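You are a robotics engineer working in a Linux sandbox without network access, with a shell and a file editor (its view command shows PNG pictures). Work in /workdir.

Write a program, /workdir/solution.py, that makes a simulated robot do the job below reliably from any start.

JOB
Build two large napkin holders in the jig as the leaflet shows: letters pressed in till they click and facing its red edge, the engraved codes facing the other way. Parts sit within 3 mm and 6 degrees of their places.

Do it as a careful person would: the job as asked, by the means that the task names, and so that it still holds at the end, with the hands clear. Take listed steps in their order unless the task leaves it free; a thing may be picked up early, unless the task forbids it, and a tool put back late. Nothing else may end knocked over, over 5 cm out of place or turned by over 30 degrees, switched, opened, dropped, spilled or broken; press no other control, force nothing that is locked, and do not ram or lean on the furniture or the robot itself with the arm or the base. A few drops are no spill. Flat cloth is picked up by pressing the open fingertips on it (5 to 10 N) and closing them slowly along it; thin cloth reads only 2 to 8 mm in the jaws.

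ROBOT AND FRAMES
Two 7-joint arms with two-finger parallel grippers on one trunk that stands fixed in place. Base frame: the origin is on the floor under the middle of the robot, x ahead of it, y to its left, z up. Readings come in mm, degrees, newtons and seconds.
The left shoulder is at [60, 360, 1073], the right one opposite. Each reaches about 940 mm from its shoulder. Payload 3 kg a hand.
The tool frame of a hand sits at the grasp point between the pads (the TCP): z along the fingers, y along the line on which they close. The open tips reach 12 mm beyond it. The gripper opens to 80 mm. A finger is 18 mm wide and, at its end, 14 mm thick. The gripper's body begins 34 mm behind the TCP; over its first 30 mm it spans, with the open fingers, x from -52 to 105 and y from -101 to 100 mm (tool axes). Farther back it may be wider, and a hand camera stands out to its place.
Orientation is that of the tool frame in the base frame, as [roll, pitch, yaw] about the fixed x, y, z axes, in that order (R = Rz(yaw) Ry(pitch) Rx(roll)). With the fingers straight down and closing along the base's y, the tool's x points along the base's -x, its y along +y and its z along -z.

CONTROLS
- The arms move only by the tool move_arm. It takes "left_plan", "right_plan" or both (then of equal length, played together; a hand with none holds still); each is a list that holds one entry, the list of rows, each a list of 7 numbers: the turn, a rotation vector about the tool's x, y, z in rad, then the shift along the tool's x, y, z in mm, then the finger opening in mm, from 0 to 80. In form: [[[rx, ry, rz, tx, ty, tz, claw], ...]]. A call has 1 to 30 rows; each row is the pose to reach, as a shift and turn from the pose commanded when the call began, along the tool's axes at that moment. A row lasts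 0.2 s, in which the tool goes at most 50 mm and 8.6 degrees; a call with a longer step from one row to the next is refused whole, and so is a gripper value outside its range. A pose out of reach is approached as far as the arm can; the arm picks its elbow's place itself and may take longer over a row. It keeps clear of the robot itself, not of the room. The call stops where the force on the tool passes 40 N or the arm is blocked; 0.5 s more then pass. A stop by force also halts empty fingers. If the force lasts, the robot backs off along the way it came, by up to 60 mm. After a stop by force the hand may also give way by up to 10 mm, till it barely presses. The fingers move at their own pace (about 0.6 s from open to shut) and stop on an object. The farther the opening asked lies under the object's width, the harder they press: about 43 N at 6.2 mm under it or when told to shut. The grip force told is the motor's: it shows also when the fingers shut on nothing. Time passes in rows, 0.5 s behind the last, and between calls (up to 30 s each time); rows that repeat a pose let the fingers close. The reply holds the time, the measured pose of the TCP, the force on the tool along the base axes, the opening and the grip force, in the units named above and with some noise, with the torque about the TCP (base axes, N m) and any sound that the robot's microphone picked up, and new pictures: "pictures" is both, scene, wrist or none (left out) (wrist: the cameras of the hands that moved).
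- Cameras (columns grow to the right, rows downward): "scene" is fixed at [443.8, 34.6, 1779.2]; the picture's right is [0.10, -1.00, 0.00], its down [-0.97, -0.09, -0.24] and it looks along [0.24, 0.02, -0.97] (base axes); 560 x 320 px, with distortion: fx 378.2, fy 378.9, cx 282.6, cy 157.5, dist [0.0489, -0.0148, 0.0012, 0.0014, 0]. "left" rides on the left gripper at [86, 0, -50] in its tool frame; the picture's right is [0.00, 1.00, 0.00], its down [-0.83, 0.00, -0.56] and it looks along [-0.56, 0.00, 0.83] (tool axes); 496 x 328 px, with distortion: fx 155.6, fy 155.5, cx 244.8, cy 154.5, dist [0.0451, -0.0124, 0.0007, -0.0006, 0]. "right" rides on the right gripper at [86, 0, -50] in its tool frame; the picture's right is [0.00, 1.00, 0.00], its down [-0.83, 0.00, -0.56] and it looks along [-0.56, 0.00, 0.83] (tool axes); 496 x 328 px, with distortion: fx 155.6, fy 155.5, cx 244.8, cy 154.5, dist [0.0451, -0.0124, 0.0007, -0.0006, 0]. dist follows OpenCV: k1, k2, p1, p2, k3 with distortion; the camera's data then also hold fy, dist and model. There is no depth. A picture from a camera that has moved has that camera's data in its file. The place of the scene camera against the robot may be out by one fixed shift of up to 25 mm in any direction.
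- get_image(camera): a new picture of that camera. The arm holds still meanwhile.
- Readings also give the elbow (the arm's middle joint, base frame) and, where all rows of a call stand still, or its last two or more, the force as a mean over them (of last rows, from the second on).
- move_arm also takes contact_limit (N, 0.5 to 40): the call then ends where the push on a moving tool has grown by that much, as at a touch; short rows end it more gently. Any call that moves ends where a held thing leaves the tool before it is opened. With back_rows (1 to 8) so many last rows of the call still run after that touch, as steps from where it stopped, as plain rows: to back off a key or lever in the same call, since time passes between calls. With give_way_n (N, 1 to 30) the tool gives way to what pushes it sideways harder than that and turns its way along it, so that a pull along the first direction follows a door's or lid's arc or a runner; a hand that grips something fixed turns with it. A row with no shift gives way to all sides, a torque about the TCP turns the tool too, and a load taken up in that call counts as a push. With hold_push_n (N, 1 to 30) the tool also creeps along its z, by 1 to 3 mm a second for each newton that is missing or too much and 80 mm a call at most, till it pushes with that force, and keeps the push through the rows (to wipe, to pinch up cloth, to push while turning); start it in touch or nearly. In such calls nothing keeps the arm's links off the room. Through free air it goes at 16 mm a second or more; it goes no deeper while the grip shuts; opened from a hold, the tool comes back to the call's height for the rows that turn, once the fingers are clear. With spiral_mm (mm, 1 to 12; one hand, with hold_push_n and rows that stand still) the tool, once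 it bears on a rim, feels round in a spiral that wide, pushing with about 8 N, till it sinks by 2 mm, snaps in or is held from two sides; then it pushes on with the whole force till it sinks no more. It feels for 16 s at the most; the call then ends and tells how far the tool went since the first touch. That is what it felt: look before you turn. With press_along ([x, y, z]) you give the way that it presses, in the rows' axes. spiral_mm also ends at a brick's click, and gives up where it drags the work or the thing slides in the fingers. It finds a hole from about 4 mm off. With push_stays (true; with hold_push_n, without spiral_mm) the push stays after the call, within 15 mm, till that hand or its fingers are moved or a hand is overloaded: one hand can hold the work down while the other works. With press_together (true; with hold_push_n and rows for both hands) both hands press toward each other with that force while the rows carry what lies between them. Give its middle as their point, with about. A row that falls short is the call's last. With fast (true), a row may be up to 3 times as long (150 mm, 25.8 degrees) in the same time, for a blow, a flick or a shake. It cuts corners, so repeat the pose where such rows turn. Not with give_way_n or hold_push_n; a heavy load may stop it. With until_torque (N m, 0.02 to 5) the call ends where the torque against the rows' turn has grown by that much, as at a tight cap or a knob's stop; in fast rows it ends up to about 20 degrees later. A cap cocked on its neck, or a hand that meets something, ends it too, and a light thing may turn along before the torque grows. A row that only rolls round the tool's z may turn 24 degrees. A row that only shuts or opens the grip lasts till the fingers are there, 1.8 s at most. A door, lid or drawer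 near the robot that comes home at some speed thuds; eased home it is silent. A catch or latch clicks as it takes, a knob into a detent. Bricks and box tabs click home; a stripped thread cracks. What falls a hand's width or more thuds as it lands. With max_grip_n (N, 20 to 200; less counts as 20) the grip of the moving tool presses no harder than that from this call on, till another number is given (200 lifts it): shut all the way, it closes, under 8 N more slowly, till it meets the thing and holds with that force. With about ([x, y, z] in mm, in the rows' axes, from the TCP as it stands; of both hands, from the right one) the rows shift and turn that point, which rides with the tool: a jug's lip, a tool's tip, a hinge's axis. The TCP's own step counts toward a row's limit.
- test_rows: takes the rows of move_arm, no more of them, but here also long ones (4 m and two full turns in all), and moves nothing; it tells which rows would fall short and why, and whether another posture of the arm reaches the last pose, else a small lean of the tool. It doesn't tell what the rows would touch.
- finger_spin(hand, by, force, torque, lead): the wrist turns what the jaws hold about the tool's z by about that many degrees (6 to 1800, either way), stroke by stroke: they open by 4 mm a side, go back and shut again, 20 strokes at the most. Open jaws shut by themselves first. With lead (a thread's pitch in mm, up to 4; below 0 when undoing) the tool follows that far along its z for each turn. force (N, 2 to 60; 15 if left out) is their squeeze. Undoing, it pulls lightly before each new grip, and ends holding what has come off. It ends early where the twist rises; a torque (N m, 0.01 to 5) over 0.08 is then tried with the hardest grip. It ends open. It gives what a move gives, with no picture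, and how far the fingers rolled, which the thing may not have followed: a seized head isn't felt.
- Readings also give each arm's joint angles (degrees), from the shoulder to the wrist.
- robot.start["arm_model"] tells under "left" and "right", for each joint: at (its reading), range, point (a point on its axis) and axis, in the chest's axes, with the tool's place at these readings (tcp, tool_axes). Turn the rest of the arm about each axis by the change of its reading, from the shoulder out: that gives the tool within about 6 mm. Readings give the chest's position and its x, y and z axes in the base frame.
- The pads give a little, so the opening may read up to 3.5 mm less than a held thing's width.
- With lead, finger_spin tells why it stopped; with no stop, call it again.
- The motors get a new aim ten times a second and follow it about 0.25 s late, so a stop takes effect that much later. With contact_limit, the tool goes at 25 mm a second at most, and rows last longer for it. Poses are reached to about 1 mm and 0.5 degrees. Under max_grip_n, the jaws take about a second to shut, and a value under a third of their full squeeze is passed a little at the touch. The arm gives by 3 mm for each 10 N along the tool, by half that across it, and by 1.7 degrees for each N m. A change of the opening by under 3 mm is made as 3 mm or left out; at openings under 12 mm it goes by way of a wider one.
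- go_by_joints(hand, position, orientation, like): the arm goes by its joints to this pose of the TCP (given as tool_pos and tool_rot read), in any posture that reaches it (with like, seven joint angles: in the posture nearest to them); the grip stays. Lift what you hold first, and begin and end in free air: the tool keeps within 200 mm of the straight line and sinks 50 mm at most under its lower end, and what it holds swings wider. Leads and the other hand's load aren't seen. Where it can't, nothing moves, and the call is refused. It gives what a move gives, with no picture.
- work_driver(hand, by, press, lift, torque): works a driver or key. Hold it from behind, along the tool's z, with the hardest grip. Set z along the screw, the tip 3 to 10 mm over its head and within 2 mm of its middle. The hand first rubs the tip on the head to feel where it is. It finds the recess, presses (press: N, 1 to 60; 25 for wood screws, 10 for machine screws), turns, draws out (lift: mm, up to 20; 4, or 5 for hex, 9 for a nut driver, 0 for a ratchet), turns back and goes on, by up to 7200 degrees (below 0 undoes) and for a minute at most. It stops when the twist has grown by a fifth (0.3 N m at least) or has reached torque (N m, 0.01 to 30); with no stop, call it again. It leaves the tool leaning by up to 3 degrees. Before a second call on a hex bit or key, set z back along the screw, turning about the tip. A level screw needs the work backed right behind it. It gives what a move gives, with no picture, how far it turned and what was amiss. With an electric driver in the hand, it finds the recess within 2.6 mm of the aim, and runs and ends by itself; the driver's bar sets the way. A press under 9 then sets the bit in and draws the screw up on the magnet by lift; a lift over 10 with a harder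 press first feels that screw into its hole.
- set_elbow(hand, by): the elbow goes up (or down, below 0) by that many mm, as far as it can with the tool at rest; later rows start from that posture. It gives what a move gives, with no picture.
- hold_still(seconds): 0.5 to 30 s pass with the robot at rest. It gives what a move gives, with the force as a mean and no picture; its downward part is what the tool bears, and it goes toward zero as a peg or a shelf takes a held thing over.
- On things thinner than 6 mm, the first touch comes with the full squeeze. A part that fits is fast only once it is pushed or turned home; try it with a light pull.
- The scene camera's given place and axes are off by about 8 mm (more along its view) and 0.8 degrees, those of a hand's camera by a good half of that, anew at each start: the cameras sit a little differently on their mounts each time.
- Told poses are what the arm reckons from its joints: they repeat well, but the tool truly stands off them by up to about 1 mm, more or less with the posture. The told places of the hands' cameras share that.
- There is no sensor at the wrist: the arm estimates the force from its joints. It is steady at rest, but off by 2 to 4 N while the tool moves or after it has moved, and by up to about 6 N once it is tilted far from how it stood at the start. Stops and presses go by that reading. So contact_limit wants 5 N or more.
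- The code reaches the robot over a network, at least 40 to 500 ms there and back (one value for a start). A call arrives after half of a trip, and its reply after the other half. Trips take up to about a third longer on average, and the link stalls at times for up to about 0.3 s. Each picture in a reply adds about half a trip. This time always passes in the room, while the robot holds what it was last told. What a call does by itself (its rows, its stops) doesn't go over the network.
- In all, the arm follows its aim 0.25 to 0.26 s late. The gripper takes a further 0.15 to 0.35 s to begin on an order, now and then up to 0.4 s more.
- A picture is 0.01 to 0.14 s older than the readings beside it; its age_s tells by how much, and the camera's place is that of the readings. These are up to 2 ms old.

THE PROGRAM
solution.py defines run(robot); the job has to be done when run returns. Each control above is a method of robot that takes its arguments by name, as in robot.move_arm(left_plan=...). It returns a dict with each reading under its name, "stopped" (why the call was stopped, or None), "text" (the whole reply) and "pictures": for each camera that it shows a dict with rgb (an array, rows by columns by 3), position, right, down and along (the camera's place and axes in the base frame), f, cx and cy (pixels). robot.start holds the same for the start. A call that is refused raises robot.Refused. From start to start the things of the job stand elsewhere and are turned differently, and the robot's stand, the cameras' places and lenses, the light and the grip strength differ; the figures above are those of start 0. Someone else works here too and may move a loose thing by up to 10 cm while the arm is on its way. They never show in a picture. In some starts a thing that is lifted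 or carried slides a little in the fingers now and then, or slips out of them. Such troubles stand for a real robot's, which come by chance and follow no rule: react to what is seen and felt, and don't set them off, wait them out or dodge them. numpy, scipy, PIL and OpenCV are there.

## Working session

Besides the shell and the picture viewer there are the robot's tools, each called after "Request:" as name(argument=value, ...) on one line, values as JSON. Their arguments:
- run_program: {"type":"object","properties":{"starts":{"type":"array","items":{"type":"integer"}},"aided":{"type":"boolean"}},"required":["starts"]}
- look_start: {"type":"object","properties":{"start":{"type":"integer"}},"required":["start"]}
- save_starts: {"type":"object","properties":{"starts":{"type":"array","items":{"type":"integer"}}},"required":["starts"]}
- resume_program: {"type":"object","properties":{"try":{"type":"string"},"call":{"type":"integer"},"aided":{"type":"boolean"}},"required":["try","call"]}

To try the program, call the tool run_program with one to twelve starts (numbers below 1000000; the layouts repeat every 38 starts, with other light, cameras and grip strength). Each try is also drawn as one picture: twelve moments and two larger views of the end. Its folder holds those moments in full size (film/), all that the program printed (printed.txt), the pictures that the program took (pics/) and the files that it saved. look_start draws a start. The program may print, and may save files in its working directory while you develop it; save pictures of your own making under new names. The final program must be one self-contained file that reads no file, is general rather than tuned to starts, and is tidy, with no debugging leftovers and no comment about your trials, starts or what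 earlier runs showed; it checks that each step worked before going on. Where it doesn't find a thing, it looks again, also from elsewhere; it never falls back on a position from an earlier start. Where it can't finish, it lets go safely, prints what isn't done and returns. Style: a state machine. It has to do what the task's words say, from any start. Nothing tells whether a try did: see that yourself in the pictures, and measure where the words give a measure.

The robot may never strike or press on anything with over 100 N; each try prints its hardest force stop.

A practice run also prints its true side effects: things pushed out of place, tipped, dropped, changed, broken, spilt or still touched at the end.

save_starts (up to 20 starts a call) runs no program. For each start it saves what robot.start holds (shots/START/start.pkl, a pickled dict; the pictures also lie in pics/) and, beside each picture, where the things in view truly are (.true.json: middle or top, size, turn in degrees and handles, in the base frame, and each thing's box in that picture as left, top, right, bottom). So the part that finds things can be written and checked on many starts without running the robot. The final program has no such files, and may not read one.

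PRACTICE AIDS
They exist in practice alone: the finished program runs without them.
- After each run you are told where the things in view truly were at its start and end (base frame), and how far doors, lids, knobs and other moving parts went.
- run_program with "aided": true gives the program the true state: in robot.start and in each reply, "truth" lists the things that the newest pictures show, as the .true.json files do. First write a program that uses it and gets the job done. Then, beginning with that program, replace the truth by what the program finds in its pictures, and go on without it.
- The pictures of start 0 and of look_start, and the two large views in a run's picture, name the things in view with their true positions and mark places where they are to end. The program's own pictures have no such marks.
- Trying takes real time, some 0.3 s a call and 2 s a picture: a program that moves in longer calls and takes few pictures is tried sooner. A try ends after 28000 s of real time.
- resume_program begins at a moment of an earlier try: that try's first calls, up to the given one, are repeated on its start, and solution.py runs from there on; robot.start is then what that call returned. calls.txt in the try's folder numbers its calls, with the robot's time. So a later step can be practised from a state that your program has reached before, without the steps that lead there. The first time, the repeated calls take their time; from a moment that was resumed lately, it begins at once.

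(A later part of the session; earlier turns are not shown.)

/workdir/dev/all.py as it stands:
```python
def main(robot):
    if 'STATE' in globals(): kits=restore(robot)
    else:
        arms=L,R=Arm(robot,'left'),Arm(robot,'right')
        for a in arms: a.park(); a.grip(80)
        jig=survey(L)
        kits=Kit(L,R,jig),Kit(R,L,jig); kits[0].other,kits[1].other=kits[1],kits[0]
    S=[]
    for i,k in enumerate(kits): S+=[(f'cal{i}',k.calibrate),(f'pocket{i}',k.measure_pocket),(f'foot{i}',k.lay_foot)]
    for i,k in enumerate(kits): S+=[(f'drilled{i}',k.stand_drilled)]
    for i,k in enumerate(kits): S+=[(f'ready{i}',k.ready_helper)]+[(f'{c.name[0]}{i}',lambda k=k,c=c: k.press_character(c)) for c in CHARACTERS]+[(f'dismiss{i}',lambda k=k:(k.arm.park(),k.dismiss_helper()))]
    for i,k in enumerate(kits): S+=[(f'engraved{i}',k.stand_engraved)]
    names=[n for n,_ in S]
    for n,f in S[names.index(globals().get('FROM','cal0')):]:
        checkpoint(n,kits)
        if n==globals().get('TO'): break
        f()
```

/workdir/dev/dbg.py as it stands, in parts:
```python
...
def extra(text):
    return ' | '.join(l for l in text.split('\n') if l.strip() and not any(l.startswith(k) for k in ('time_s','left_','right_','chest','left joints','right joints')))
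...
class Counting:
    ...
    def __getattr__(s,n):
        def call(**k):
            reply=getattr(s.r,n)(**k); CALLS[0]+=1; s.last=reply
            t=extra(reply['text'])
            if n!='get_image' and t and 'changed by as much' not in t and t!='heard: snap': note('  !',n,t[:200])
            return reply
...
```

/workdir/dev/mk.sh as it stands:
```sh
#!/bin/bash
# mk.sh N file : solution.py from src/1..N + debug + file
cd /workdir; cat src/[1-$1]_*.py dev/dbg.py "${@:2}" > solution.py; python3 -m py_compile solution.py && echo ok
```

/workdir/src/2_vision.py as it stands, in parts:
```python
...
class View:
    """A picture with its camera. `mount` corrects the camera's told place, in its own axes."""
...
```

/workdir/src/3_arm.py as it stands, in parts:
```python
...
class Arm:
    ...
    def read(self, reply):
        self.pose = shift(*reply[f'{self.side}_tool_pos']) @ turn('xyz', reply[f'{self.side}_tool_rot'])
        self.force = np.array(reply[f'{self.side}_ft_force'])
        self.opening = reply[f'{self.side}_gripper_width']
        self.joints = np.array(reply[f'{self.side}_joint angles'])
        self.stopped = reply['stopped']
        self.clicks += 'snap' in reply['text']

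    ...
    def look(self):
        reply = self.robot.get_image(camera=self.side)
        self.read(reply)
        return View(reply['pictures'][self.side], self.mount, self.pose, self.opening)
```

```bash
cd /workdir && cat src/1_geometry.py src/2_vision.py
```

```text
"""Builds two napkin holders in the jig, each kit with the arm on its side.

Lengths are in mm and angles in degrees. Poses are 4 x 4 matrices. The frame of a part has u to
the right and v upward as one reads it, and w out of its face, in which the origin lies. The
jig's frame has u to the right, v away from the red edge and w up from the pockets' floor.
"""
from dataclasses import dataclass

import cv2
import numpy as np
from scipy.ndimage import gaussian_filter1d, map_coordinates
from scipy.spatial.distance import cdist
from scipy.spatial.transform import Rotation


# ---------------------------------------------------------------- poses

def shift(x=0.0, y=0.0, z=0.0):
    pose = np.eye(4)
    pose[:3, 3] = x, y, z
    return pose


def turn(axes, degrees):
    pose = np.eye(4)
    pose[:3, :3] = Rotation.from_euler(axes, degrees, degrees=True).as_matrix()
    return pose


def from_vector(vector):
    """The pose of a rotation vector in degrees followed by a shift."""
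    pose = shift(*vector[3:6])
    pose[:3, :3] = cv2.Rodrigues(np.radians(vector[:3]))[0]
    return pose


def to_vector(pose):
    return np.r_[Rotation.from_matrix(pose[:3, :3]).as_rotvec(degrees=True), pose[:3, 3]]


inv = np.linalg.inv


def apply(pose, points):
    return np.asarray(points, float) @ pose[:3, :3].T + pose[:3, 3]


def gap(a, b):
    """Distance and angle between two poses."""
    vector = to_vector(inv(a) @ b)
    return np.linalg.norm(vector[3:]), np.linalg.norm(vector[:3])


def raised(pose, by):
    return shift(z=by) @ pose


def at_height(pose, z):
    return raised(pose, z - pose[2, 3])


def heading(pose):
    return np.degrees(np.arctan2(pose[1, 0], pose[0, 0]))


def levelled(pose):
    return shift(*pose[:3, 3]) @ turn('z', heading(pose))


# ---------------------------------------------------------------- the parts

def box(u, v, width, height):
    """A rectangle, clockwise."""
    return [(u + a * width / 2, v + b * height / 2) for a, b in ((-1, 1), (1, 1), (1, -1), (-1, -1))]


def oval(u, v, half_width, half_height):
    """An ellipse, counter-clockwise."""
    return [(u + half_width * np.cos(a), v + half_height * np.sin(a)) for a in np.arange(12) * np.pi / 6]


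def mirrored(half):
    """A clockwise outline from its right half."""
    return list(half) + [(-u, v) for u, v in reversed(half)]


class Shape:
    """A flat face: bright inside its clockwise outlines and dark inside the others.

    `channel` names the colour that it is bright in. With `bright_walls` its sides have that
    colour too, so that only the edges which face away from a camera tell where it is.
    """

    def __init__(self, outlines, step, holes=(), margin=4.0, channel='wood', bright_walls=False):
        self.outlines = [np.array(outline, float) for outline in outlines]
        self.holes = np.array([(u, v, 0.0) for u, v in holes]).reshape(-1, 3)
        self.half = np.abs(np.vstack(self.outlines)).max(0)
        self.margin, self.channel, self.bright_walls = margin, channel, bright_walls
        points, tangents = [], []
        for outline in self.outlines:
            for a, b in zip(outline, np.roll(outline, -1, 0)):
                length = np.linalg.norm(b - a)
                inset = 0.8 if length > 5 else 0.0
                count = max(1, round((length - 2 * inset) / step))
                for t in inset + (np.arange(count) + 0.5) / count * (length - 2 * inset):
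                    points.append([*(a + (b - a) * t / length), 0.0])
                    tangents.append([*((b - a) / length), 0.0])
        self.points, self.tangents = np.array(points), np.array(tangents)

    def template(self, scale, angle):
        """The face as drawn at so many pixels a mm, and the mask of it and its margin."""
        outlines = [o @ turn('z', angle)[:2, :2].T * (scale, -scale) for o in self.outlines]
        half = np.ceil(np.abs(np.vstack(outlines)).max(0) + self.margin * scale).astype(int)
        size = 4 * (2 * half + 1)
        face = np.zeros(size[::-1], np.uint8)
        cv2.fillPoly(face, [np.round(4 * (o + half) + 1.5).astype(np.int32) for o in outlines], 255)
        face = cv2.resize(face, None, fx=0.25, fy=0.25, interpolation=cv2.INTER_AREA)
        mask = np.zeros_like(face)
        hull = cv2.convexHull(np.round(np.vstack(outlines) + half).astype(np.int32))
        cv2.fillPoly(mask, [hull], 1)
        cv2.polylines(mask, [hull], True, 1, max(1, round(2 * self.margin * scale)))
        return face.astype(np.float32) / 255, mask.astype(np.float32)


THICKNESS = 5.5                 # plates and characters
PIN_LENGTH = 4.5
FOOT_THICKNESS, FOOT_WIDTH = 9.0, 58.0
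SLOT_U, SLOT_V = 42.0, 22.3
PLATE_TOP, SHOULDER, TAB_END = 55.9, -47.4, -55.9
POCKET_U, FENCE_HEIGHT = 95.0, 5.0

PLATE_OUTLINE = mirrored([(63, PLATE_TOP), (69, 54.3), (73.4, 49.9), (75, 43.9), (75, SHOULDER),
                          (55.5, SHOULDER), (55.5, TAB_END), (28.5, TAB_END), (28.5, SHOULDER)])
DRILLED = Shape([PLATE_OUTLINE], 3.0, holes=[
    (-35.75, 49.1), (-5.9, 0.25), (1.85, 49.1), (36.8, 0.15), (-26.15, -9.3),
    (-20.15, -32.45), (-8.75, -8.85), (4.2, -31.65), (18.85, -9.3), (24.85, -32.45)])
ENGRAVED = Shape([PLATE_OUTLINE], 3.0)
FOOT = Shape([box(0, 0, 150, FOOT_WIDTH)] + [
    box(a * SLOT_U, b * SLOT_V, 27.2, 5.6)[::-1] for a in (-1, 1) for b in (-1, 1)], 2.5)
FENCES = Shape([fence for a in (-1, 1) for b in (-1, 1) for fence in (
    box(a * 63.6, b * 33.5, 23.4, 6.4), box(a * 79.7, b * 24.5, 6.2, 24.6))], 2.5, bright_walls=True)
RED_EDGE = Shape([box(0, 0, 378, 11.6)], 4.0, margin=8.0, channel='red')
LETTER_K = Shape([[(-17.3, 26.2), (-4.9, 26.2), (-4.9, 7.2), (4.1, 26.2), (17.0, 26.2), (5.4, 2.6),
                   (17.3, -26.3), (4.1, -26.3), (-3.0, -8.0), (-4.9, -11.8), (-4.9, -26.3),
                   (-17.3, -26.3)]], 1.2)
LETTER_N = Shape([[(-19.3, 26.2), (-3.8, 26.2), (5.3, -1.5), (5.3, 26.2), (19.3, 26.2), (19.3, -26.2),
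                   (3.8, -26.2), (-5.3, 1.5), (-5.3, -26.2), (-19.3, -26.2)]], 1.2)
DIGIT_5 = Shape([[(-10.0, 13.85), (9.0, 13.85), (9.0, 9.3), (-3.75, 9.3), (-3.75, 3.3), (-1.1, 4.0),
                  (1.8, 4.1), (5.3, 3.4), (8.2, 1.2), (9.8, -1.9), (10.1, -4.9), (9.7, -8.0),
                  (7.6, -11.3), (4.3, -13.3), (0.3, -13.9), (-4.0, -13.3), (-7.1, -11.6), (-9.2, -8.9),
                  (-9.8, -6.0), (-4.2, -5.9), (-2.6, -8.2), (0.1, -9.3), (2.8, -8.0), (4.2, -4.8),
                  (2.9, -1.6), (0.4, -0.5), (-2.2, -1.2), (-4.1, -2.8), (-10.0, -2.8)]], 1.0)
DIGIT_8 = Shape([mirrored([(1.5, 13.85), (4.15, 13.35), (7.4, 11.45), (9.3, 8.7), (9.65, 5.6), (8.9, 3.05),
                           (7.1, 0.7), (9.2, -1.85), (10.2, -5.45), (9.45, -8.9), (7.4, -11.65),
                           (4.3, -13.35), (1.5, -13.85)]),
                 oval(0, 5.9, 3.55, 3.3), oval(0, -5.2, 3.85, 4.05)], 1.0)


# ---------------------------------------------------------------- vision

BARS = [cv2.line(np.zeros((17, 17), np.uint8), (8 - a, 8 - b), (8 + a, 8 + b), 1) for a, b in (
    (8, 0), (8, 3), (6, 6), (3, 8), (0, 8), (-3, 8), (-6, 6), (-8, 3))]


class View:
    """A picture with its camera. `mount` corrects the camera's told place, in its own axes."""

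    def __init__(self, picture, mount=np.eye(4), tool=None, opening=80.0):
        axes = np.array([picture['right'], picture['down'], picture['along']], float).T
        self.told = shift(*picture['position'])
        self.told[:3, :3] = Rotation.from_matrix(axes).as_matrix()
        self.mount, self.tool = mount, tool
        self.focal = np.array([picture['f'], picture.get('fy', picture['f'])])
        self.centre = np.array([picture['cx'], picture['cy']])
        self.dist = picture.get('dist', np.zeros(5))
        self.rgb = np.asarray(picture['rgb'], np.float32) / 255
        red, green, blue = np.moveaxis(self.rgb, 2, 0)
        self.light = (red + green) / 2
        self.wood = np.minimum(red, green) - 0.8 * blue
        self.red = red - np.maximum(green, blue)
        self.free = np.zeros(red.shape, np.uint8)
        self.free[2:-2, 2:-2] = 1
        if tool is not None:
            self._mask_hand(opening)

    def _mask_hand(self, opening):
        def block(*sections):
            points = [(a * x, side * (opening / 2 + y), z) for x, ys, z in sections for y in ys for a in (-1, 1)]
            cv2.fillPoly(self.free, [cv2.convexHull(np.round(self.project(apply(self.tool, points))).astype(np.int32))], 0)

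        for side in (-1, 1):
            block((9.5, (0, 14.5), 12), (9.5, (0, 14.5), -9))
            block((9.5, (7, 14.5), -9), (12, (12, 31), -36))
        self.free[int(self.project(apply(self.tool, (34, 0, -34)))[1]):] = 0

    @property
    def pose(self):
        return self.told @ self.mount

    def project(self, points, pose=None):
        """Pixels of points in the base frame; those out of sight land far outside the picture."""
        pose = self.pose if pose is None else pose
        q = (points - pose[:3, 3]) @ pose[:3, :3]
        depth = np.maximum(q[..., 2], 1.0)
        x, y = q[..., 0] / depth, q[..., 1] / depth
        k1, k2, p1, p2 = self.dist[:4]
        r = np.minimum(x * x + y * y, 4.0)
        radial = 1 + k1 * r + k2 * r * r
        pixels = np.stack([x * radial + 2 * p1 * x * y + p2 * (r + 2 * x * x),
                           y * radial + p1 * (r + 2 * y * y) + 2 * p2 * x * y], -1) * self.focal + self.centre
        return np.where(((q[..., 2] > 1) & (r < 4))[..., None], pixels, -1e3)

    def sees(self, pixels):
        return map_coordinates(self.free, [pixels[..., 1], pixels[..., 0]], order=0) > 0

    def flatten(self, channel, plane, half, scale):
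        """A channel as it lies on a plane, v upward, and where it is seen."""
        n = np.round(np.array(half) * scale).astype(int)
        u, v = np.meshgrid(np.arange(-n[0], n[0] + 1) / scale, np.arange(n[1], -n[1] - 1, -1) / scale)
        pixels = self.project(apply(plane, np.dstack([u, v, 0 * u]))).astype(np.float32)
        return cv2.remap(channel, pixels, None, cv2.INTER_LINEAR), cv2.remap(self.free, pixels, None, cv2.INTER_NEAREST) > 0

    def search(self, shape, plane, reach, angles=(0,), scale=1.0):
        """Matches of a shape on a plane, within reach of its origin: (score, pose), best first."""
        image, seen = self.flatten(getattr(self, shape.channel), plane, [reach + np.hypot(*shape.half) + shape.margin + 2] * 2, scale)
        seen = seen.astype(np.float32)
        image = image * seen
        middle = np.array(image.shape) // 2
        n = int(reach * scale)
        window = np.s_[middle[0] - n:middle[0] + n + 1, middle[1] - n:middle[1] + n + 1]
        scores = []
        for angle in angles:
            face, mask = shape.template(scale, angle)
            face = cv2.GaussianBlur(face, (0, 0), 0.7) * mask
            count, t, tt, i, ii, it = (cv2.filter2D(a, -1, b)[window].astype(float) for a, b in (
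                (seen, mask), (seen, face), (seen, face * face), (image, mask), (image * image, mask), (image, face)))
            count = np.maximum(count, 1)
            spread = np.maximum(tt - t * t / count, 0.02 * count) * (np.maximum(ii - i * i / count, 0) + 0.01 ** 2 * count)
            scores.append((it - t * i / count) / np.sqrt(spread) * np.minimum(1, count / mask.sum() / 0.8))
        best, which = np.max(scores, 0), np.argmax(scores, 0)
        matches = []
        for _ in range(4):
            row, column = np.unravel_index(best.argmax(), best.shape)
            matches.append((best[row, column], plane @ shift((column - n) / scale, (n - row) / scale) @ turn('z', angles[which[row, column]])))
            cv2.circle(best, (int(column), int(row)), int(shape.half.min() * scale), -1.0, -1)
        return matches

    def edges(self, shape, pose, reach, chosen):
        """Where the outline's points are seen: (points, pixels, normals, weights) and how many were sought."""
        points = shape.points[chosen]
        pixels = self.project(apply(pose, points))
        along = self.project(apply(pose, points + 0.5 * shape.tangents[chosen])) - pixels
        along /= np.linalg.norm(along, axis=1, keepdims=True) + 1e-9
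        normals = np.c_[along[:, 1], -along[:, 0]]
        offsets = np.arange(-reach - 1.5, reach + 1.51, 0.25)
        rays = pixels[:, None] + offsets[None, :, None] * normals[:, None]
        visible = self.sees(pixels) & self.sees(pixels - 2 * normals) & self.sees(pixels + normals)
        if shape.bright_walls:
            visible &= np.cross(shape.tangents[chosen], apply(inv(pose), self.pose[:3, 3]) - points)[:, 2] < 5
        image = getattr(self, shape.channel)
        profile = np.mean([map_coordinates(image, np.moveaxis((rays + d * along[:, None])[..., ::-1], 2, 0), order=1, mode='nearest')
                           for d in (-0.7, 0, 0.7)], 0)
        fall = -4 * gaussian_filter1d(profile, 2.2, axis=1, order=1, mode='nearest')
        peak = 6 + (fall * np.exp(-0.5 * (offsets / (1.2 * reach)) ** 2))[:, 6:-6].argmax(1)
        rows = np.arange(len(points))
        for _ in range(2):
            peak += np.sign(fall[rows, peak + 1] - fall[rows, peak - 1]).astype(int) * (
                np.maximum(fall[rows, peak + 1], fall[rows, peak - 1]) > fall[rows, peak])
        a, b, c = (fall[rows, peak + k] for k in (-1, 0, 1))
        offset = offsets[peak] + 0.125 * (c - a) / np.maximum(2 * b - a - c, 1e-6)
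        strong = np.percentile(b[visible], 75) if visible.any() else 1.0
        found = visible & (b >= np.maximum(a, c)) & (b > max(0.012, 0.25 * strong))
        seen = pixels + offset[:, None] * normals
        return (points[found], seen[found], normals[found], np.minimum(b[found] / strong, 1)), visible.sum()

    def spots(self, points, pose, reach):
        """Where dark holes are seen, in the form of `edges`, as two marks each."""
        found, seen = [], []
        for point, pixel in zip(points, self.project(apply(pose, points))):
            radius = 1.6 * self.focal[0] / np.linalg.norm(apply(pose, point) - self.pose[:3, 3])
            n = int(reach + radius + 5)
            if not self.sees(pixel + np.array(box(0, 0, 2 * radius + 5, 2 * radius + 5))).all():
                continue
            corner = np.round(pixel) - n
            patch = cv2.getRectSubPix(self.light, (2 * n + 1, 2 * n + 1), tuple(np.round(pixel)))
            dark = 1 - patch / np.maximum(cv2.morphologyEx(cv2.GaussianBlur(patch, (0, 0), 0.7), cv2.MORPH_CLOSE, np.ones((int(radius + 3) * 2 + 1,) * 2)), 0.02)
            grid = np.dstack(np.meshgrid(np.arange(2 * n + 1), np.arange(2 * n + 1)))
            smooth = cv2.GaussianBlur(dark, (0, 0), 0.5 * radius)
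            at = grid.reshape(-1, 2)[(smooth * (np.linalg.norm(grid - n, axis=2) <= reach + 1)).argmax()]
            depth = dark[at[1], at[0]]
            if depth < 0.2:
                continue
            for _ in range(3):
                weight = np.clip(dark - 0.4 * depth, 0, None) * (np.linalg.norm(grid - at, axis=2) < radius + 2)
                at = (weight[..., None] * grid).sum((0, 1)) / weight.sum()
            found += [point] * 2
            seen += [corner + at] * 2
        return (np.reshape(found, (-1, 3)), np.reshape(seen, (-1, 2)), np.tile(np.eye(2), (len(found) // 2, 1)), np.full(len(found), 6.0))

    def match_holes(self, holes, guess, reach, spread):
        """The pose near the guess at which a pattern of holes falls on dark dots."""
        scale, half = 2.0, np.abs(holes[:, :2]).max(0) + reach + 8
        image, seen = self.flatten(self.light, guess, half, scale)
        around = cv2.morphologyEx(cv2.GaussianBlur(image, (0, 0), 1.0), cv2.MORPH_CLOSE, np.ones((17, 17)))
        dark = cv2.GaussianBlur(1 - image / np.maximum(around, 0.02), (0, 0), 1.6)
        dark -= np.max([cv2.morphologyEx(dark, cv2.MORPH_OPEN, bar) for bar in BARS], 0)
        dark *= cv2.erode(seen.astype(np.uint8), np.ones((9, 9)))
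        rows, columns = np.nonzero((dark == cv2.dilate(dark, np.ones((9, 9)))) & (dark > 0.08))
        if len(rows) < 3:
            return guess
        dots = np.c_[columns - image.shape[1] // 2, image.shape[0] // 2 - rows, 0 * rows] / scale
        worth = np.minimum(dark[rows, columns] / 0.25, 1)

        def merit(pose):
            return (worth * np.exp(-(cdist(apply(pose, holes), dots) / 3) ** 2)).max(1).sum()

        turned = [turn('z', angle) for angle in np.arange(-12, 13, 3)]
        tries = [shift(*(dot - hole)) @ pose for pose in turned for hole in apply(pose, holes) for dot in dots
                 if np.linalg.norm(dot - hole) <= reach]
        if not tries:
            return guess
        distances = cdist(apply(max(tries, key=merit), holes), dots)
        paired = distances.min(1) < 5
        pixels = self.project(apply(guess, dots[distances.argmin(1)[paired]]))
        x = np.zeros(6)
        for tolerance in (50.0, 2.0):
            x = solve(lambda x: (pixels - self.project(apply(guess @ from_vector(x), holes[paired]))).ravel(), np.ones(pixels.size), x, spread, tolerance)
        return guess @ from_vector(x)

    def misses(self, marks, pose, camera=None):
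        points, pixels, normals, _ = marks
        return ((pixels - self.project(apply(pose, points), camera)) * normals).sum(1)


def solve(misses, weights, start, spread, scale):
    """Robust least squares. `spread` is how far each unknown may be expected to lie from zero."""
    x, spread = np.array(start, float), np.asarray(spread, float)
    for _ in range(4):
        r = misses(x)
        slopes = np.array([(misses(x + step) - r) * 100 for step in np.eye(len(x)) / 100]).T
        w = weights / (1 + (r / scale) ** 2) ** 2 / 0.3 ** 2
        x -= np.linalg.solve(slopes.T @ (w[:, None] * slopes) + np.diag(spread ** -2), slopes.T @ (w * r) + x / spread ** 2)
    return x


FLAT = (0.02, 0.02, 10, 10, 10, 0.02)           # spreads: turns about and shifts along u, v, w
LYING = (0.15, 0.15, 10, 10, 10, 0.5)
FREE = (3, 3, 10, 10, 10, 4)


class Fit:
    """The pose of a shape from its edges and holes in views, and the share of them that agree."""

    def __init__(self, shape, views, guess, spread=LYING, reach=4.0, where=None, holes=None):
        chosen = np.ones(len(shape.points), bool) if where is None else where(shape.points, shape.tangents)
        holes = shape.holes if holes is None else holes
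        x = np.zeros(7)
        for r in [r for r in (10.0, 6.0, 4.0, 2.5) if r <= reach] + [1.5, 1.5]:
            pose = guess @ from_vector(x)
            edges, sought = zip(*(view.edges(shape, pose, r, chosen) for view in views))
            spots = [view.spots(holes if r <= 4 else holes[:0], pose, r) for view in views]
            self.marks = [tuple(np.concatenate(pair) for pair in zip(e, s)) for e, s in zip(edges, spots)]
            is_edge = np.concatenate([np.r_[np.ones(len(e[0])), np.zeros(len(s[0]))] for e, s in zip(edges, spots)])

            def misses(x):
                pose = guess @ from_vector(x)
                return np.concatenate([view.misses(m, pose) for view, m in zip(views, self.marks)]) - x[6] * is_edge

            x = solve(misses, np.concatenate([m[3] for m in self.marks]), x, (*spread, 0.15), 0.5 * r)
        self.pose, self.bloom = guess @ from_vector(x), x[6]
        good = np.abs(misses(x)) < 0.7
        self.share = (good * is_edge).sum() / max(sum(sought), 0.3 * chosen.sum() * len(views), 1)
        self.holes = int((good * (1 - is_edge)).sum()) // 2
        self.scatter = np.median(np.abs(misses(x))) if len(good) else np.inf


def fit_drilled(view, guess, reach=15.0, spread=FREE):
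    return Fit(DRILLED, [view], view.match_holes(DRILLED.holes, guess, reach, spread), spread, 2.5)


def calibrate(sightings):
    """The mount that makes views agree, and the scatter in pixels that is left.

    `sightings` holds (shape, view, fit) of things that lie flat and still. Each view may also be
    a little off by itself, as the arm's told poses are.
    """
    poses = {shape: levelled(fit.pose) for shape, _, fit in sightings}
    views = list(dict.fromkeys(view for _, view, _ in sightings))

    def misses(x):
        mount, *errors = [from_vector(vector) for vector in x[1:].reshape(-1, 6)]
        things = {shape: pose @ error for (shape, pose), error in zip(poses.items(), errors)}
        cameras = {view: view.told @ error @ mount for view, error in zip(views, errors[len(poses):])}
        return np.concatenate([view.misses(fit.marks[0], things[shape], cameras[view]) for shape, view, fit in sightings]) - x[0]

    spread = (0.5,) + (0.4, 0.4, 0.4, 4, 4, 4) + (0.1, 0.1, 10, 10, 10, 10) * len(poses) + (0.07, 0.07, 0.07, 0.35, 0.35, 0.35) * len(views)
    x = np.zeros(len(spread))
    for scale in (20.0, 0.7):
        x = solve(misses, 0.2 * np.concatenate([fit.marks[0][3] for *_, fit in sightings]), x, spread, scale)
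    return from_vector(x[1:7]), np.median(np.abs(misses(x)))
```

```bash
cd /workdir && python3 - <<'E'
p='src/3_arm.py'; s=open(p).read()
s=s.replace("""        reply = self.robot.get_image(camera=self.side)
        self.read(reply)
        return View(reply['pictures'][self.side], self.mount, self.pose, self.opening)
""","""        return View(self.robot.get_image(camera=self.side)['pictures'][self.side], self.mount, self.pose, self.opening)
""")
open(p,'w').write(s)
p='dev/dbg.py'; s=open(p).read()
s=s.replace("t=extra(reply['text'])","t=extra(reply.get('text',''))")
open(p,'w').write(s)
E
dev/mk.sh 5 dev/all.py; cat dev/lib.py; cat dev/clear.py
```

```text
ok
import glob,pickle,json,sys
from PIL import Image, ImageDraw
for f in sorted(glob.glob('/workdir/src/[1-9]_*.py')): exec(compile(open(f).read(),f,'exec'))
np.set_printoptions(precision=2,suppress=True,linewidth=170)
def overlay(view,items,s=3,box_=None,gain=1.3):
    im=Image.fromarray(np.clip(view.rgb*255*gain*(0.75+.25*view.free[...,None]),0,255).astype(np.uint8)); im=im.resize((im.width*s,im.height*s),Image.BICUBIC); d=ImageDraw.Draw(im); allp=[]
    for shape,pose in items:
        for p in view.project(apply(pose,np.vstack([shape.points,shape.holes]))):
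            x,y=(p+.5)*s; d.ellipse([x-1,y-1,x+.5,y+.5],fill=(0,255,255))
            if p[0]>-500: allp.append((x,y))
    if box_ is True and allp:
        a=np.array(allp); lo=np.maximum(a.min(0)-20*s,0); hi=np.minimum(a.max(0)+20*s,im.size); im=im.crop((*lo.astype(int),*hi.astype(int)))
    return np.array(im)
def show(rows,f='/workdir/v/a.png'):
    R=[]
    for r in rows:
        H=max(i.shape[0] for i in r); R.append(np.hstack([np.pad(i,((0,H-i.shape[0]),(0,2),(0,0))) for i in r]))
    W=max(i.shape[1] for i in R); Image.fromarray(np.vstack([np.pad(i,((0,2),(0,W-i.shape[1]),(0,0))) for i in R])).save(f)
def desc(p): return np.r_[p[:3,3],Rotation.from_matrix(p[:3,:3]).as_euler('xyz',degrees=True)]
def loadlog(run):
    d=glob.glob(f'/workdir/runs/{run}*')[0]; return pickle.load(open(d+'/log.pkl','rb'))
def mkview(l,mount=None): return View(l['cam'],l['mount'] if mount is None else mount,l['pose'],l['w'])
def flat(view,plane,half,s,gain=1.4,step=10,pts=None):
    im,_=view.flatten(view.rgb,plane,half,s); im=Image.fromarray(np.clip(im*255*gain,0,255).astype(np.uint8)); d=ImageDraw.Draw(im); cx,cy=im.width//2,im.height//2
    if step:
        for u in range(-int(half[0])//step*step,int(half[0])+1,step):
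            for v in range(-int(half[1])//step*step,int(half[1])+1,step):
                r=1.5 if u==0 or v==0 else .6; d.ellipse([cx+u*s-r,cy-v*s-r,cx+u*s+r,cy-v*s+r],fill=(0,255,255))
            if u%(2*step)==0: d.text((cx+u*s,2),str(u),fill=(255,255,0))
        for v in range(-int(half[1])//step*step,int(half[1])+1,step):
            if v%(2*step)==0: d.text((2,cy-v*s),str(v),fill=(255,255,0))
    if pts is not None:
        for p in pts: d.ellipse([cx+p[0]*s-.8,cy-p[1]*s-.8,cx+p[0]*s+.8,cy-p[1]*s+.8],fill=(255,0,255))
    return np.array(im)
exec(open('/workdir/dev/lib.py').read())
from scipy.spatial import cKDTree, ConvexHull
def surf(corners,step=4.0):
    corners=np.array(corners,float); h=ConvexHull(corners); out=[]
    for s in h.simplices:
        a,b,c=corners[s]; n=int(max(np.linalg.norm(b-a),np.linalg.norm(c-a),np.linalg.norm(c-b))/step)+1
        i,j=np.mgrid[:n+1,:n+1]; m=i+j<=n; out.append(a+np.outer(i[m]/n,b-a)+np.outer(j[m]/n,c-a))
    p=np.vstack(out); _,k=np.unique(np.round(p/step*1.2),axis=0,return_index=True); return np.vstack([p[k],corners])
def bx(x,y,z): return [(a,b,c) for a in x for b in y for c in z]
def fingers(o):
    P=[]
    for s in (-1,1):
        P.append(surf(bx((-9,9),(s*o/2,s*(o/2+14)),(-9,12)),2))
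        P.append(surf(bx((-9.5,9.5),(s*(o/2+7),s*(o/2+14)),(-9,))+bx((-12,12),(s*(o/2+12),s*(o/2+31)),(-36,)),3))
    return np.vstack(P)
BODY=surf(bx((-20,20),(-101,101),(-34,))+bx((-31,31),(-101,101),(-100,-107)))
BLOCK=surf(bx((-52,-29),(-17,17),(-44,-81)))
CAM=np.vstack([surf([(x,y,z) for x,z in ((94,-49),(111,-70),(94,-83),(77,-62)) for y in (-12,12)]),surf(bx((25,90),(-6,6),(-62,-78)))])
LINK=surf([(43*np.cos(a),43*np.sin(a),z) for a in np.arange(16)*np.pi/8 for z in (-107,-260)],6)
PARTS=dict(body=BODY,block=BLOCK,cam=CAM,link=LINK)
def hand(o): return np.vstack([fingers(o),BODY,BLOCK,CAM,LINK])
def boxdist(p,lo,hi):
    d=np.maximum(np.array(lo)-p,p-np.array(hi)); return np.where((d<0).all(1),d.max(1),np.linalg.norm(np.maximum(d,0),axis=1)).min()
class FakeRobot:
    start=pickle.load(open('/workdir/shots/36/start.pkl','rb'))
L,R=Arm(FakeRobot,'left'),Arm(FakeRobot,'right')
LAYOUTS=[(505,-45),(505,-95),(505,105),(505,5),(555,-45),(555,-95),(555,105),(555,5),(555,55),(605,-45),(605,-95),(605,105),(605,5),(605,55),(655,-45),(655,5),(655,55)]
SEATS=dict(K=(-20.32,24.74),N=(19.27,24.47),f=(-0.73,-20.9),l=(-23.12,-20.84),r=(21.9,-20.84))
def tipgrip(arm,u,v,d,t): return by_corner(shift(u,v,-d)@arm.hand(0,t),1 if t<0 else -1) if t else shift(u,v,-d)@arm.hand(0,0)@shift(0,0,-12)
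```

Request:
run_program(starts=[36,17], aided=true)

```text
start 36: the program ran to its end; ended at 573 s after 293 calls; force stops 0; side effects: none; picture: runs/035_start36/film.png
truly, at the start (base frame, mm): large slotted foot middle [505.0, 270.0, 758.0], turned -90.0 degrees; large engraved plate middle [595.0, 270.0, 804.0], turned -90.0 degrees; large drilled plate middle [728.0, 270.0, 797.0], turned -90.0 degrees; large slotted foot middle [505.0, -360.0, 758.0], turned -90.0 degrees; large engraved plate middle [595.0, -360.0, 804.0], turned -90.0 degrees; large drilled plate middle [728.0, -360.0, 797.0], turned -90.0 degrees; large letter k middle [576.0, 96.0, 755.0], turned -90.0 degrees; large letter n middle [576.0, 24.0, 755.0], turned -90.0 degrees; large digit eight middle [508.0, 60.0, 755.0], turned -90.0 degrees; large digit five middle [508.0, 112.0, 755.0], turned -90.0 degrees; large digit eight middle [508.0, 8.0, 755.0], turned -90.0 degrees; large letter k middle [576.0, -186.0, 755.0], turned -90.0 degrees; large letter n middle [576.0, -114.0, 755.0], turned -90.0 degrees; large digit eight middle [508.0, -98.0, 755.0], turned -90.0 degrees; large digit five middle [508.0, -202.0, 755.0], turned -90.0 degrees; large digit eight middle [508.0, -150.0, 755.0], turned -90.0 degrees
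truly, at the end (base frame, mm): large slotted foot middle [705.0, 50.0, 753.0], turned -90.0 degrees; large engraved plate middle [595.0, 270.0, 804.0], turned -90.0 degrees; large drilled plate middle [682.0, -139.0, 805.0], turned -90.0 degrees; large slotted foot middle [705.0, -140.0, 753.0], turned -90.0 degrees; large engraved plate middle [595.0, -360.0, 804.0], turned -90.0 degrees; large drilled plate middle [625.0, 50.0, 762.0], turned -90.0 degrees; large letter k middle [576.0, 96.0, 756.0], turned -90.0 degrees; large letter n middle [576.0, 24.0, 756.0], turned -90.0 degrees; large digit eight middle [770.0, 31.0, 748.0], turned -140.0 degrees; large digit five middle [508.0, 112.0, 755.0], turned -90.0 degrees; large digit eight middle [508.0, 8.0, 755.0], turned -90.0 degrees; large letter k middle [576.0, -186.0, 755.0], turned -90.0 degrees; large letter n middle [576.0, -114.0, 755.0], turned -90.0 degrees; large digit eight middle [508.0, -98.0, 755.0], turned -90.0 degrees; large digit five middle [508.0, -202.0, 755.0], turned -90.0 degrees; large digit eight middle [508.0, -150.0, 755.0], turned -90.0 degrees
[293,50]   ! move_arm heard: thud | stopped in row 3 (left hand): the held thing left the tool; the commanded pose is now the measured one
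[293,50] MOVE FAILED target [ 590.59   73.46  900.   -180.    -61.5    -0.28] at [ 596.1  167.5  978.1 -179.6  -66.7   -0.4] q [  21.1    4.     1.1  137.6 -140.3   33.1  -25.8]
[293,50] FAILED the left arm did not get to its pose (stopped in row 3 (left hand): the held thing left the tool; the commanded pose is now the measured one)

start 17: the program ran to its end; ended at 586 s after 292 calls; force stops 0; side effects: nh plate0 is still touched; picture: runs/035_start17/film.png
truly, at the start (base frame, mm): large slotted foot middle [655.0, 370.0, 758.0], turned -90.0 degrees; large engraved plate middle [745.0, 370.0, 804.0], turned -90.0 degrees; large drilled plate middle [878.0, 370.0, 797.0], turned -90.0 degrees; large slotted foot middle [655.0, -260.0, 758.0], turned -90.0 degrees; large engraved plate middle [745.0, -260.0, 804.0], turned -90.0 degrees; large drilled plate middle [878.0, -260.0, 797.0], turned -90.0 degrees; large letter k middle [726.0, 196.0, 755.0], turned -90.0 degrees; large letter n middle [726.0, 124.0, 755.0], turned -90.0 degrees; large digit eight middle [658.0, 160.0, 755.0], turned -90.0 degrees; large digit five middle [658.0, 212.0, 755.0], turned -90.0 degrees; large digit eight middle [658.0, 108.0, 755.0], turned -90.0 degrees; large letter k middle [726.0, -86.0, 755.0], turned -90.0 degrees; large letter n middle [726.0, -14.0, 755.0], turned -90.0 degrees; large digit eight middle [658.0, 2.0, 755.0], turned -90.0 degrees; large digit five middle [658.0, -102.0, 755.0], turned -90.0 degrees; large digit eight middle [658.0, -50.0, 755.0], turned -90.0 degrees
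truly, at the end (base frame, mm): large slotted foot middle [854.0, 150.0, 753.0], turned -90.0 degrees; large engraved plate middle [745.0, 370.0, 804.0], turned -90.0 degrees; large drilled plate middle [838.0, -33.0, 817.0], turned -92.0 degrees; large slotted foot middle [858.0, -36.0, 757.0], turned -93.0 degrees; large engraved plate middle [745.0, -260.0, 804.0], turned -90.0 degrees; large drilled plate middle [832.0, 150.0, 805.0], turned -90.0 degrees; large letter k middle [726.0, 196.0, 755.0], turned -90.0 degrees; large letter n middle [726.0, 124.0, 755.0], turned -90.0 degrees; large digit eight middle [658.0, 160.0, 755.0], turned -90.0 degrees; large digit five middle [658.0, 212.0, 755.0], turned -90.0 degrees; large digit eight middle [658.0, 108.0, 755.0], turned -90.0 degrees; large letter k middle [726.0, -86.0, 755.0], turned -90.0 degrees; large letter n middle [726.0, -14.0, 755.0], turned -90.0 degrees; large digit eight middle [658.0, 2.0, 755.0], turned -90.0 degrees; large digit five middle [658.0, -102.0, 755.0], turned -90.0 degrees; large digit eight middle [658.0, -50.0, 755.0], turned -90.0 degrees
[288,47] insert 0.00 1.60 0.00 4.59 7.08 [ 1.5 -0.4  1.6]
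[292,47] insert 0.00 -1.60 0.00 4.59 7.28 [2.2 1.4 0.3]
[292,47] FAILED the tabs did not find their slots
```

```bash
cd /workdir && cat runs/035_start36/notes.txt; echo; cat runs/035_start17/notes.txt
```

```text
[6,0] == cal0
[29,11] mount [ 0.19  0.16  0.32 -2.76  4.55 -1.02] 0.11 22
[29,11] == pocket0
[38,13] pocket [705.62  50.58 748.     0.     0.   -90.16] 0.98
[38,13] == foot0
[42,14] find [ 0.56  0.09 -0.07 -0.06  0.04  0.02] 0.93 1.00 0
[49,15] find [ 0.3   0.43  0.34 -0.06  0.09  0.11] 0.93 1.00 0
[55,16] held [-0.35 -0.93  0.05  0.2   0.05  0.27] 0.81
[59,17] held [ 0.37  0.47  0.11 -0.08  0.1   0.  ] 0.80
[61,17] down 1.00 [ 0.39 -0.59  0.72  0.06  0.22 -0.15]
[67,18] find [ 0.8  -0.35  0.85 -0.38  0.02 -0.12] 0.88 1.00 0
[69,18] == cal1
[92,29] mount [ 0.31  0.42  0.35  4.41 -0.77 -2.36] 0.10 22
[92,29] == pocket1
[101,31] pocket [ 704.79 -139.86  748.25    0.      0.    -89.74] 0.95
[101,31] == foot1
[105,32] find [-0.79 -0.28 -0.38  0.07 -0.    0.  ] 0.94 1.00 0
[112,33] find [-0.21 -0.9  -0.17 -0.06  0.03  0.06] 0.93 1.00 0
[118,34] held [ 0.42 -2.3   0.78  0.36 -0.07  0.27] 0.96
[122,35] held [-0.37  0.01  0.   -0.1   0.12 -0.04] 0.81
[126,35] down 1.00 [-0.15  0.1   0.72 -0.74 -0.05 -0.2 ]
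[132,36] find [-0.65  0.1   0.25 -0.39  0.01 -0.03] 0.93 1.00 0
[134,36] == drilled0
[137,37] find [-0.48 -0.34 -0.41 -0.11  0.02  0.04] 0.82 0.96 10
[144,38] held [ 1.26 -0.89  0.33  0.31  0.27  0.22] 0.74 7
[150,39] held [ 0.2  -0.08 -0.35 -0.37 -0.28 -0.01] 0.19 7
[157,40] held [-0.37  0.05  1.65 -0.44 -0.24  0.21] 0.12 9
[166,41] plate [ 0.05  0.29 -0.53  0.23  0.77 -0.21] 0.48 10 foot [-0.94 -0.9  -0.11  0.09 -0.03  0.39] 0.52
[174,41] insert 0.00 0.00 0.00 8.15 8.25 [-0.7  0.1  2.8]
[177,41] insert 0.00 0.00 0.80 8.15 13.05 [-3.3 -0.2  3. ]
[180,41] insert 0.00 0.00 -0.80 8.15 8.25 [-0.4 -0.2  2.3]
[187,41] insert 0.00 0.80 0.00 8.15 11.09 [0.1 0.5 2. ]
[190,41] insert 0.00 -0.80 0.00 8.15 10.89 [-0.4  1.   1.6]
[193,41] insert 0.00 0.80 0.80 8.15 6.41 [-0.4  0.2  2.1]
[197,41] insert 0.00 -0.80 -0.80 8.15 11.03 [-0.9  0.8  2.8]
[201,41] insert 0.00 0.80 -0.80 8.15 6.99 [-1.1 -0.2  2.3]
[204,41] insert 0.00 -0.80 0.80 8.15 9.04 [-1.4  1.1  1.7]
[209,41] insert 0.00 0.00 1.60 8.15 5.92 [-0.6  0.1  2.3]
[213,42] standing [  0.43 -30.33  55.83  85.64  -0.72  -6.55] 0.17 1 0.66
[220,42] == drilled1
[223,43] find [-0.2  -0.33  0.16 -0.1   0.01  0.09] 0.78 0.97 10
[230,44] held [-1.12 -0.49 -0.2   0.11 -0.03 -0.81] 0.39 8
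[236,45] held [ 0.    0.12 -0.64 -0.39  0.28 -0.12] 0.36 8
[243,46] held [ 0.63 -0.07  0.36  0.43  0.8   0.05] 0.68 8
[252,47] plate [-0.03 -0.49 -1.17 -0.84 -0.8  -0.24] 0.47 10 foot [ 0.17  0.44  1.6  -0.01  0.05 -0.2 ] 0.50
[260,47] insert 0.00 0.00 0.00 7.50 -1.78 [-3.  -0.4  3.5]
[264,48] standing [  0.27 -25.42  48.04  90.26  -0.09  -0.74] 0.57 10 0.32
[271,48] == ready0
[275,48] == l0
[281,50] left 8 [ 0.04  0.58 -0.06  0.36 -0.04  0.16] 0.88 0.85
[288,50] grip [-0.   -0.    0.1  -0.17  0.21  0.1 ] 17.60
[293,50]   ! move_arm heard: thud | stopped in row 3 (left hand): the held thing left the tool; the commanded pose is now the measured one
[293,50] MOVE FAILED target [ 590.59   73.46  900.   -180.    -61.5    -0.28] at [ 596.1  167.5  978.1 -179.6  -66.7   -0.4] q [  21.1    4.     1.1  137.6 -140.3   33.1  -25.8]
[293,50] FAILED the left arm did not get to its pose (stopped in row 3 (left hand): the held thing left the tool; the commanded pose is now the measured one)

[6,0] == cal0
[29,11] mount [-0.07 -0.17 -0.43  0.53 -2.41  3.44] 0.11 22
[29,11] == pocket0
[38,13] pocket [854.29 149.9  749.22   0.     0.   -90.07] 0.96
[38,13] == foot0
[42,14] find [ 0.82 -0.04  0.08 -0.09 -0.04  0.08] 0.95 1.00 0
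[49,15] find [ 0.13 -1.13 -0.   -0.08 -0.   -0.4 ] 0.94 1.00 0
[55,16] held [-0.11 -0.46  0.38  0.64 -0.11  0.18] 0.87
[59,17] held [ 0.14 -0.34 -0.31  0.03 -0.08  0.04] 0.82
[61,17] down 5.50 [-0.36 -0.06  0.82 -0.12  0.04  0.09]
[67,18] find [ 0.31 -0.16  0.3  -0.24 -0.08  0.18] 0.90 1.00 0
[69,18] == cal1
[92,29] mount [-0.25 -0.43  0.28  2.76 -1.64  2.59] 0.11 22
[92,29] == pocket1
[101,31] pocket [856.43 -39.36 749.31   0.     0.   -90.13] 0.94
[101,31] == foot1
[105,32] find [ 0.06  0.79 -0.81 -0.06  0.04  0.07] 0.78 0.97 0
[112,33] find [ 0.76  0.99 -0.64 -0.05  0.06  0.2 ] 0.77 0.97 0
[118,34] held [ 0.32 -0.36  1.22  0.47  0.03 -0.25] 0.75
[122,35] held [ 0.    0.14 -0.16  0.03  0.05 -0.02] 0.89
[126,35] down 16.50 [-0.45  2.92  4.42 -0.14  0.36  0.24]
[128,35] fence [ 0.09 -2.8   6.48 -0.2   0.05  0.17]
[133,36] find [-2.6   2.28  3.81  0.39  2.44 -2.67] 0.77 1.00 0
[135,36] == drilled0
[138,37] find [-0.35 -0.01 -0.67 -0.08  0.09  0.04] 0.82 0.97 10
[145,38] held [-0.11  1.04  0.12  0.07  0.04 -0.47] 0.42 8
[151,39] held [ 0.01 -0.84 -1.04  0.07 -0.34 -0.07] 0.39 8
[158,40] held [-0.49 -0.96 -1.3   0.16  0.13 -0.25] 0.47 7
[167,41] plate [ 1.36  1.04  0.52 -0.14 -0.25  0.43] 0.46 10 foot [-0.74  1.59  0.02  0.04  0.   -0.3 ] 0.48
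[177,41] insert 0.00 0.00 0.00 7.97 7.67 [1.1 2.  0.8]
[182,41] insert 0.00 0.00 0.80 7.97 4.93 [ 1.4  1.7 -0.5]
[186,42] standing [ -0.43 -25.61  47.77  90.08   0.12   0.41] 0.68 10 0.25
[193,42] == drilled1
[196,43] find [ 0.56 -0.29 -0.51 -0.04 -0.36  0.16] 0.82 0.91 10
[203,44] held [ 0.37  0.59  1.42  0.11 -0.37  0.77] 0.33 8
[209,45] held [ 0.3   1.07 -0.69 -0.63  0.09 -0.08] 0.54 8
[216,46] held [ 0.36  0.46  1.4   0.3  -0.02  0.04] 0.70 8
[225,47] plate [-0.26 -0.23 -2.5  -0.16  0.08 -0.13] 0.50 9 foot [ 1.34  0.63  1.19  0.03 -0.11  0.21] 0.48
[234,47] insert 0.00 0.00 0.00 4.59 11.06 [1.8 0.2 0.5]
[238,47] insert 0.00 0.00 0.80 4.59 5.83 [1.8 0.5 1. ]
[245,47] insert 0.00 0.00 -0.80 4.59 5.73 [ 2.  -0.6  1.5]
[250,47] insert 0.00 0.80 0.00 4.59 6.94 [1.4 1.7 0.2]
[255,47] insert 0.00 -0.80 0.00 4.59 8.37 [1.3 0.8 0.6]
[259,47] insert 0.00 0.80 0.80 4.59 8.57 [ 1.5  0.8 -0.2]
[263,47] insert 0.00 -0.80 -0.80 4.59 5.78 [1.8 1.1 1.3]
[268,47] insert 0.00 0.80 -0.80 4.59 5.78 [ 1.3  0.6 -0.2]
[272,47] insert 0.00 -0.80 0.80 4.59 6.18 [ 2.  -0.7 -0.2]
[281,47] insert 0.00 0.00 1.60 4.59 5.95 [1.8 0.2 1. ]
[284,47] insert 0.00 0.00 -1.60 4.59 9.58 [ 2.1 -0.8  0. ]
[288,47] insert 0.00 1.60 0.00 4.59 7.08 [ 1.5 -0.4  1.6]
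[292,47] insert 0.00 -1.60 0.00 4.59 7.28 [2.2 1.4 0.3]
[292,47] FAILED the tabs did not find their slots
```

View /workdir/runs/035_start36/film.png

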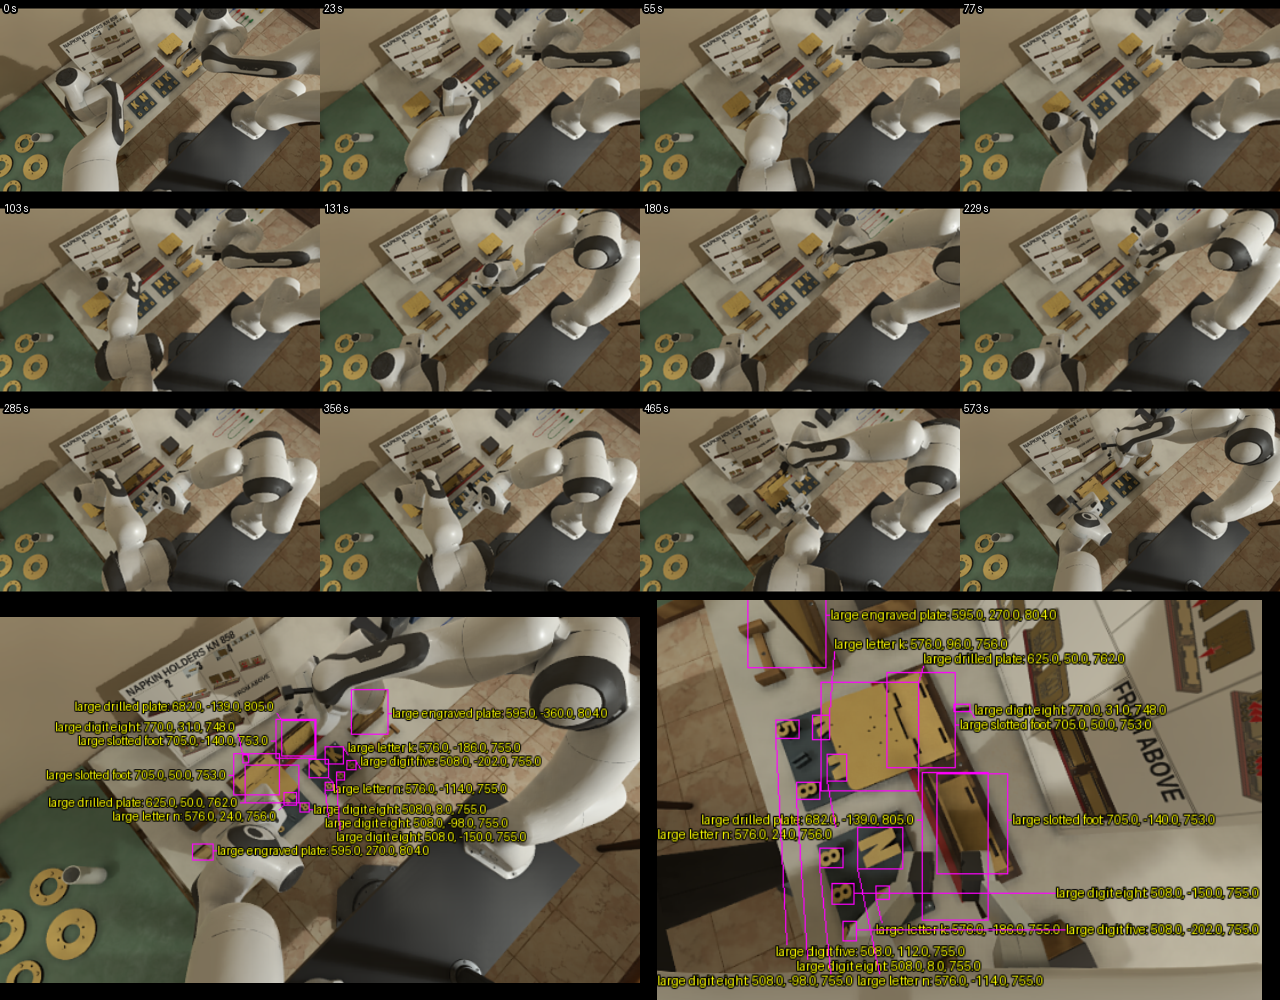

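```bash
cd /workdir && grep -l spiral runs/*/*.py runs/*/calls.txt dev/*.py /tmp/src_old/* 2>/dev/null; ls runs/035_start36; sed -n 165,215p runs/035_start36/calls.txt | cut -c1-260; ls dev; ls runs
```

```text
calls.txt
check.pkl
film
film.png
log.pkl
notes.txt
pics
printed.txt
solution.py
165 274.2 s move_arm
166 274.4 s get_image
167 275.8 s move_arm
168 280.3 s move_arm
169 284.9 s move_arm
170 287.4 s move_arm
171 288.5 s move_arm
172 293.0 s move_arm
173 297.6 s move_arm
174 300.0 s move_arm
175 301.1 s move_arm
176 305.6 s move_arm
177 307.8 s move_arm
178 308.9 s move_arm
179 313.5 s move_arm
180 316.0 s move_arm
181 317.1 s move_arm
182 321.6 s move_arm
183 326.2 s move_arm
184 330.7 s move_arm
185 335.2 s move_arm
186 339.8 s move_arm
187 342.1 s move_arm
188 343.2 s move_arm
189 347.8 s move_arm
190 350.3 s move_arm
191 351.4 s move_arm
192 355.9 s move_arm
193 358.4 s move_arm
194 359.5 s move_arm
195 364.1 s move_arm
196 368.6 s move_arm
197 370.9 s move_arm
198 372.1 s move_arm
199 376.6 s move_arm
200 381.1 s move_arm
201 383.5 s move_arm
202 384.6 s move_arm
203 389.2 s move_arm
204 391.6 s move_arm
205 392.8 s move_arm
206 397.3 s move_arm
207 401.8 s move_arm
208 406.4 s move_arm
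209 408.7 s move_arm
210 409.8 s move_arm
211 411.6 s move_arm
212 412.9 s move_arm
213 413.1 s get_image
214 414.6 s move_arm
215 415.9 s move_arm
all.py
ba.py
base.py
c0.py
c1.py
cam.py
chars_mean.pkl
clear.py
d36.py
dbg.py
e1.py
e10.py
e11.py
e2.py
e3.py
e4.py
e5.py
e6.py
e7.py
e8.py
e9.py
ik.py
kin.py
lib.py
log36.pkl
mk.sh
plate_mean.npy
reach.py
rs.py
s36.py
shapes.py
sheet.py
st.py
t1.py
t2.py
trace.py
x36.npy
003_start4
004_start33
005_start36
006_start36
007_start36
008_start36
009_start36
010_start36
011_start36
012_start36
013_start36
014_start36
015_start17
015_start36
016_start17
016_start36
016_start5
017_start36
018_start17
018_start36
019_start36
020_start36
021_start36
022_start36
023_start36
024_start36
025_start36
026_start36
027_start36
028_start36
029_start36
030_start36
031_start36
032_start36
033_start36
034_start17
034_start36
035_start17
035_start36
```

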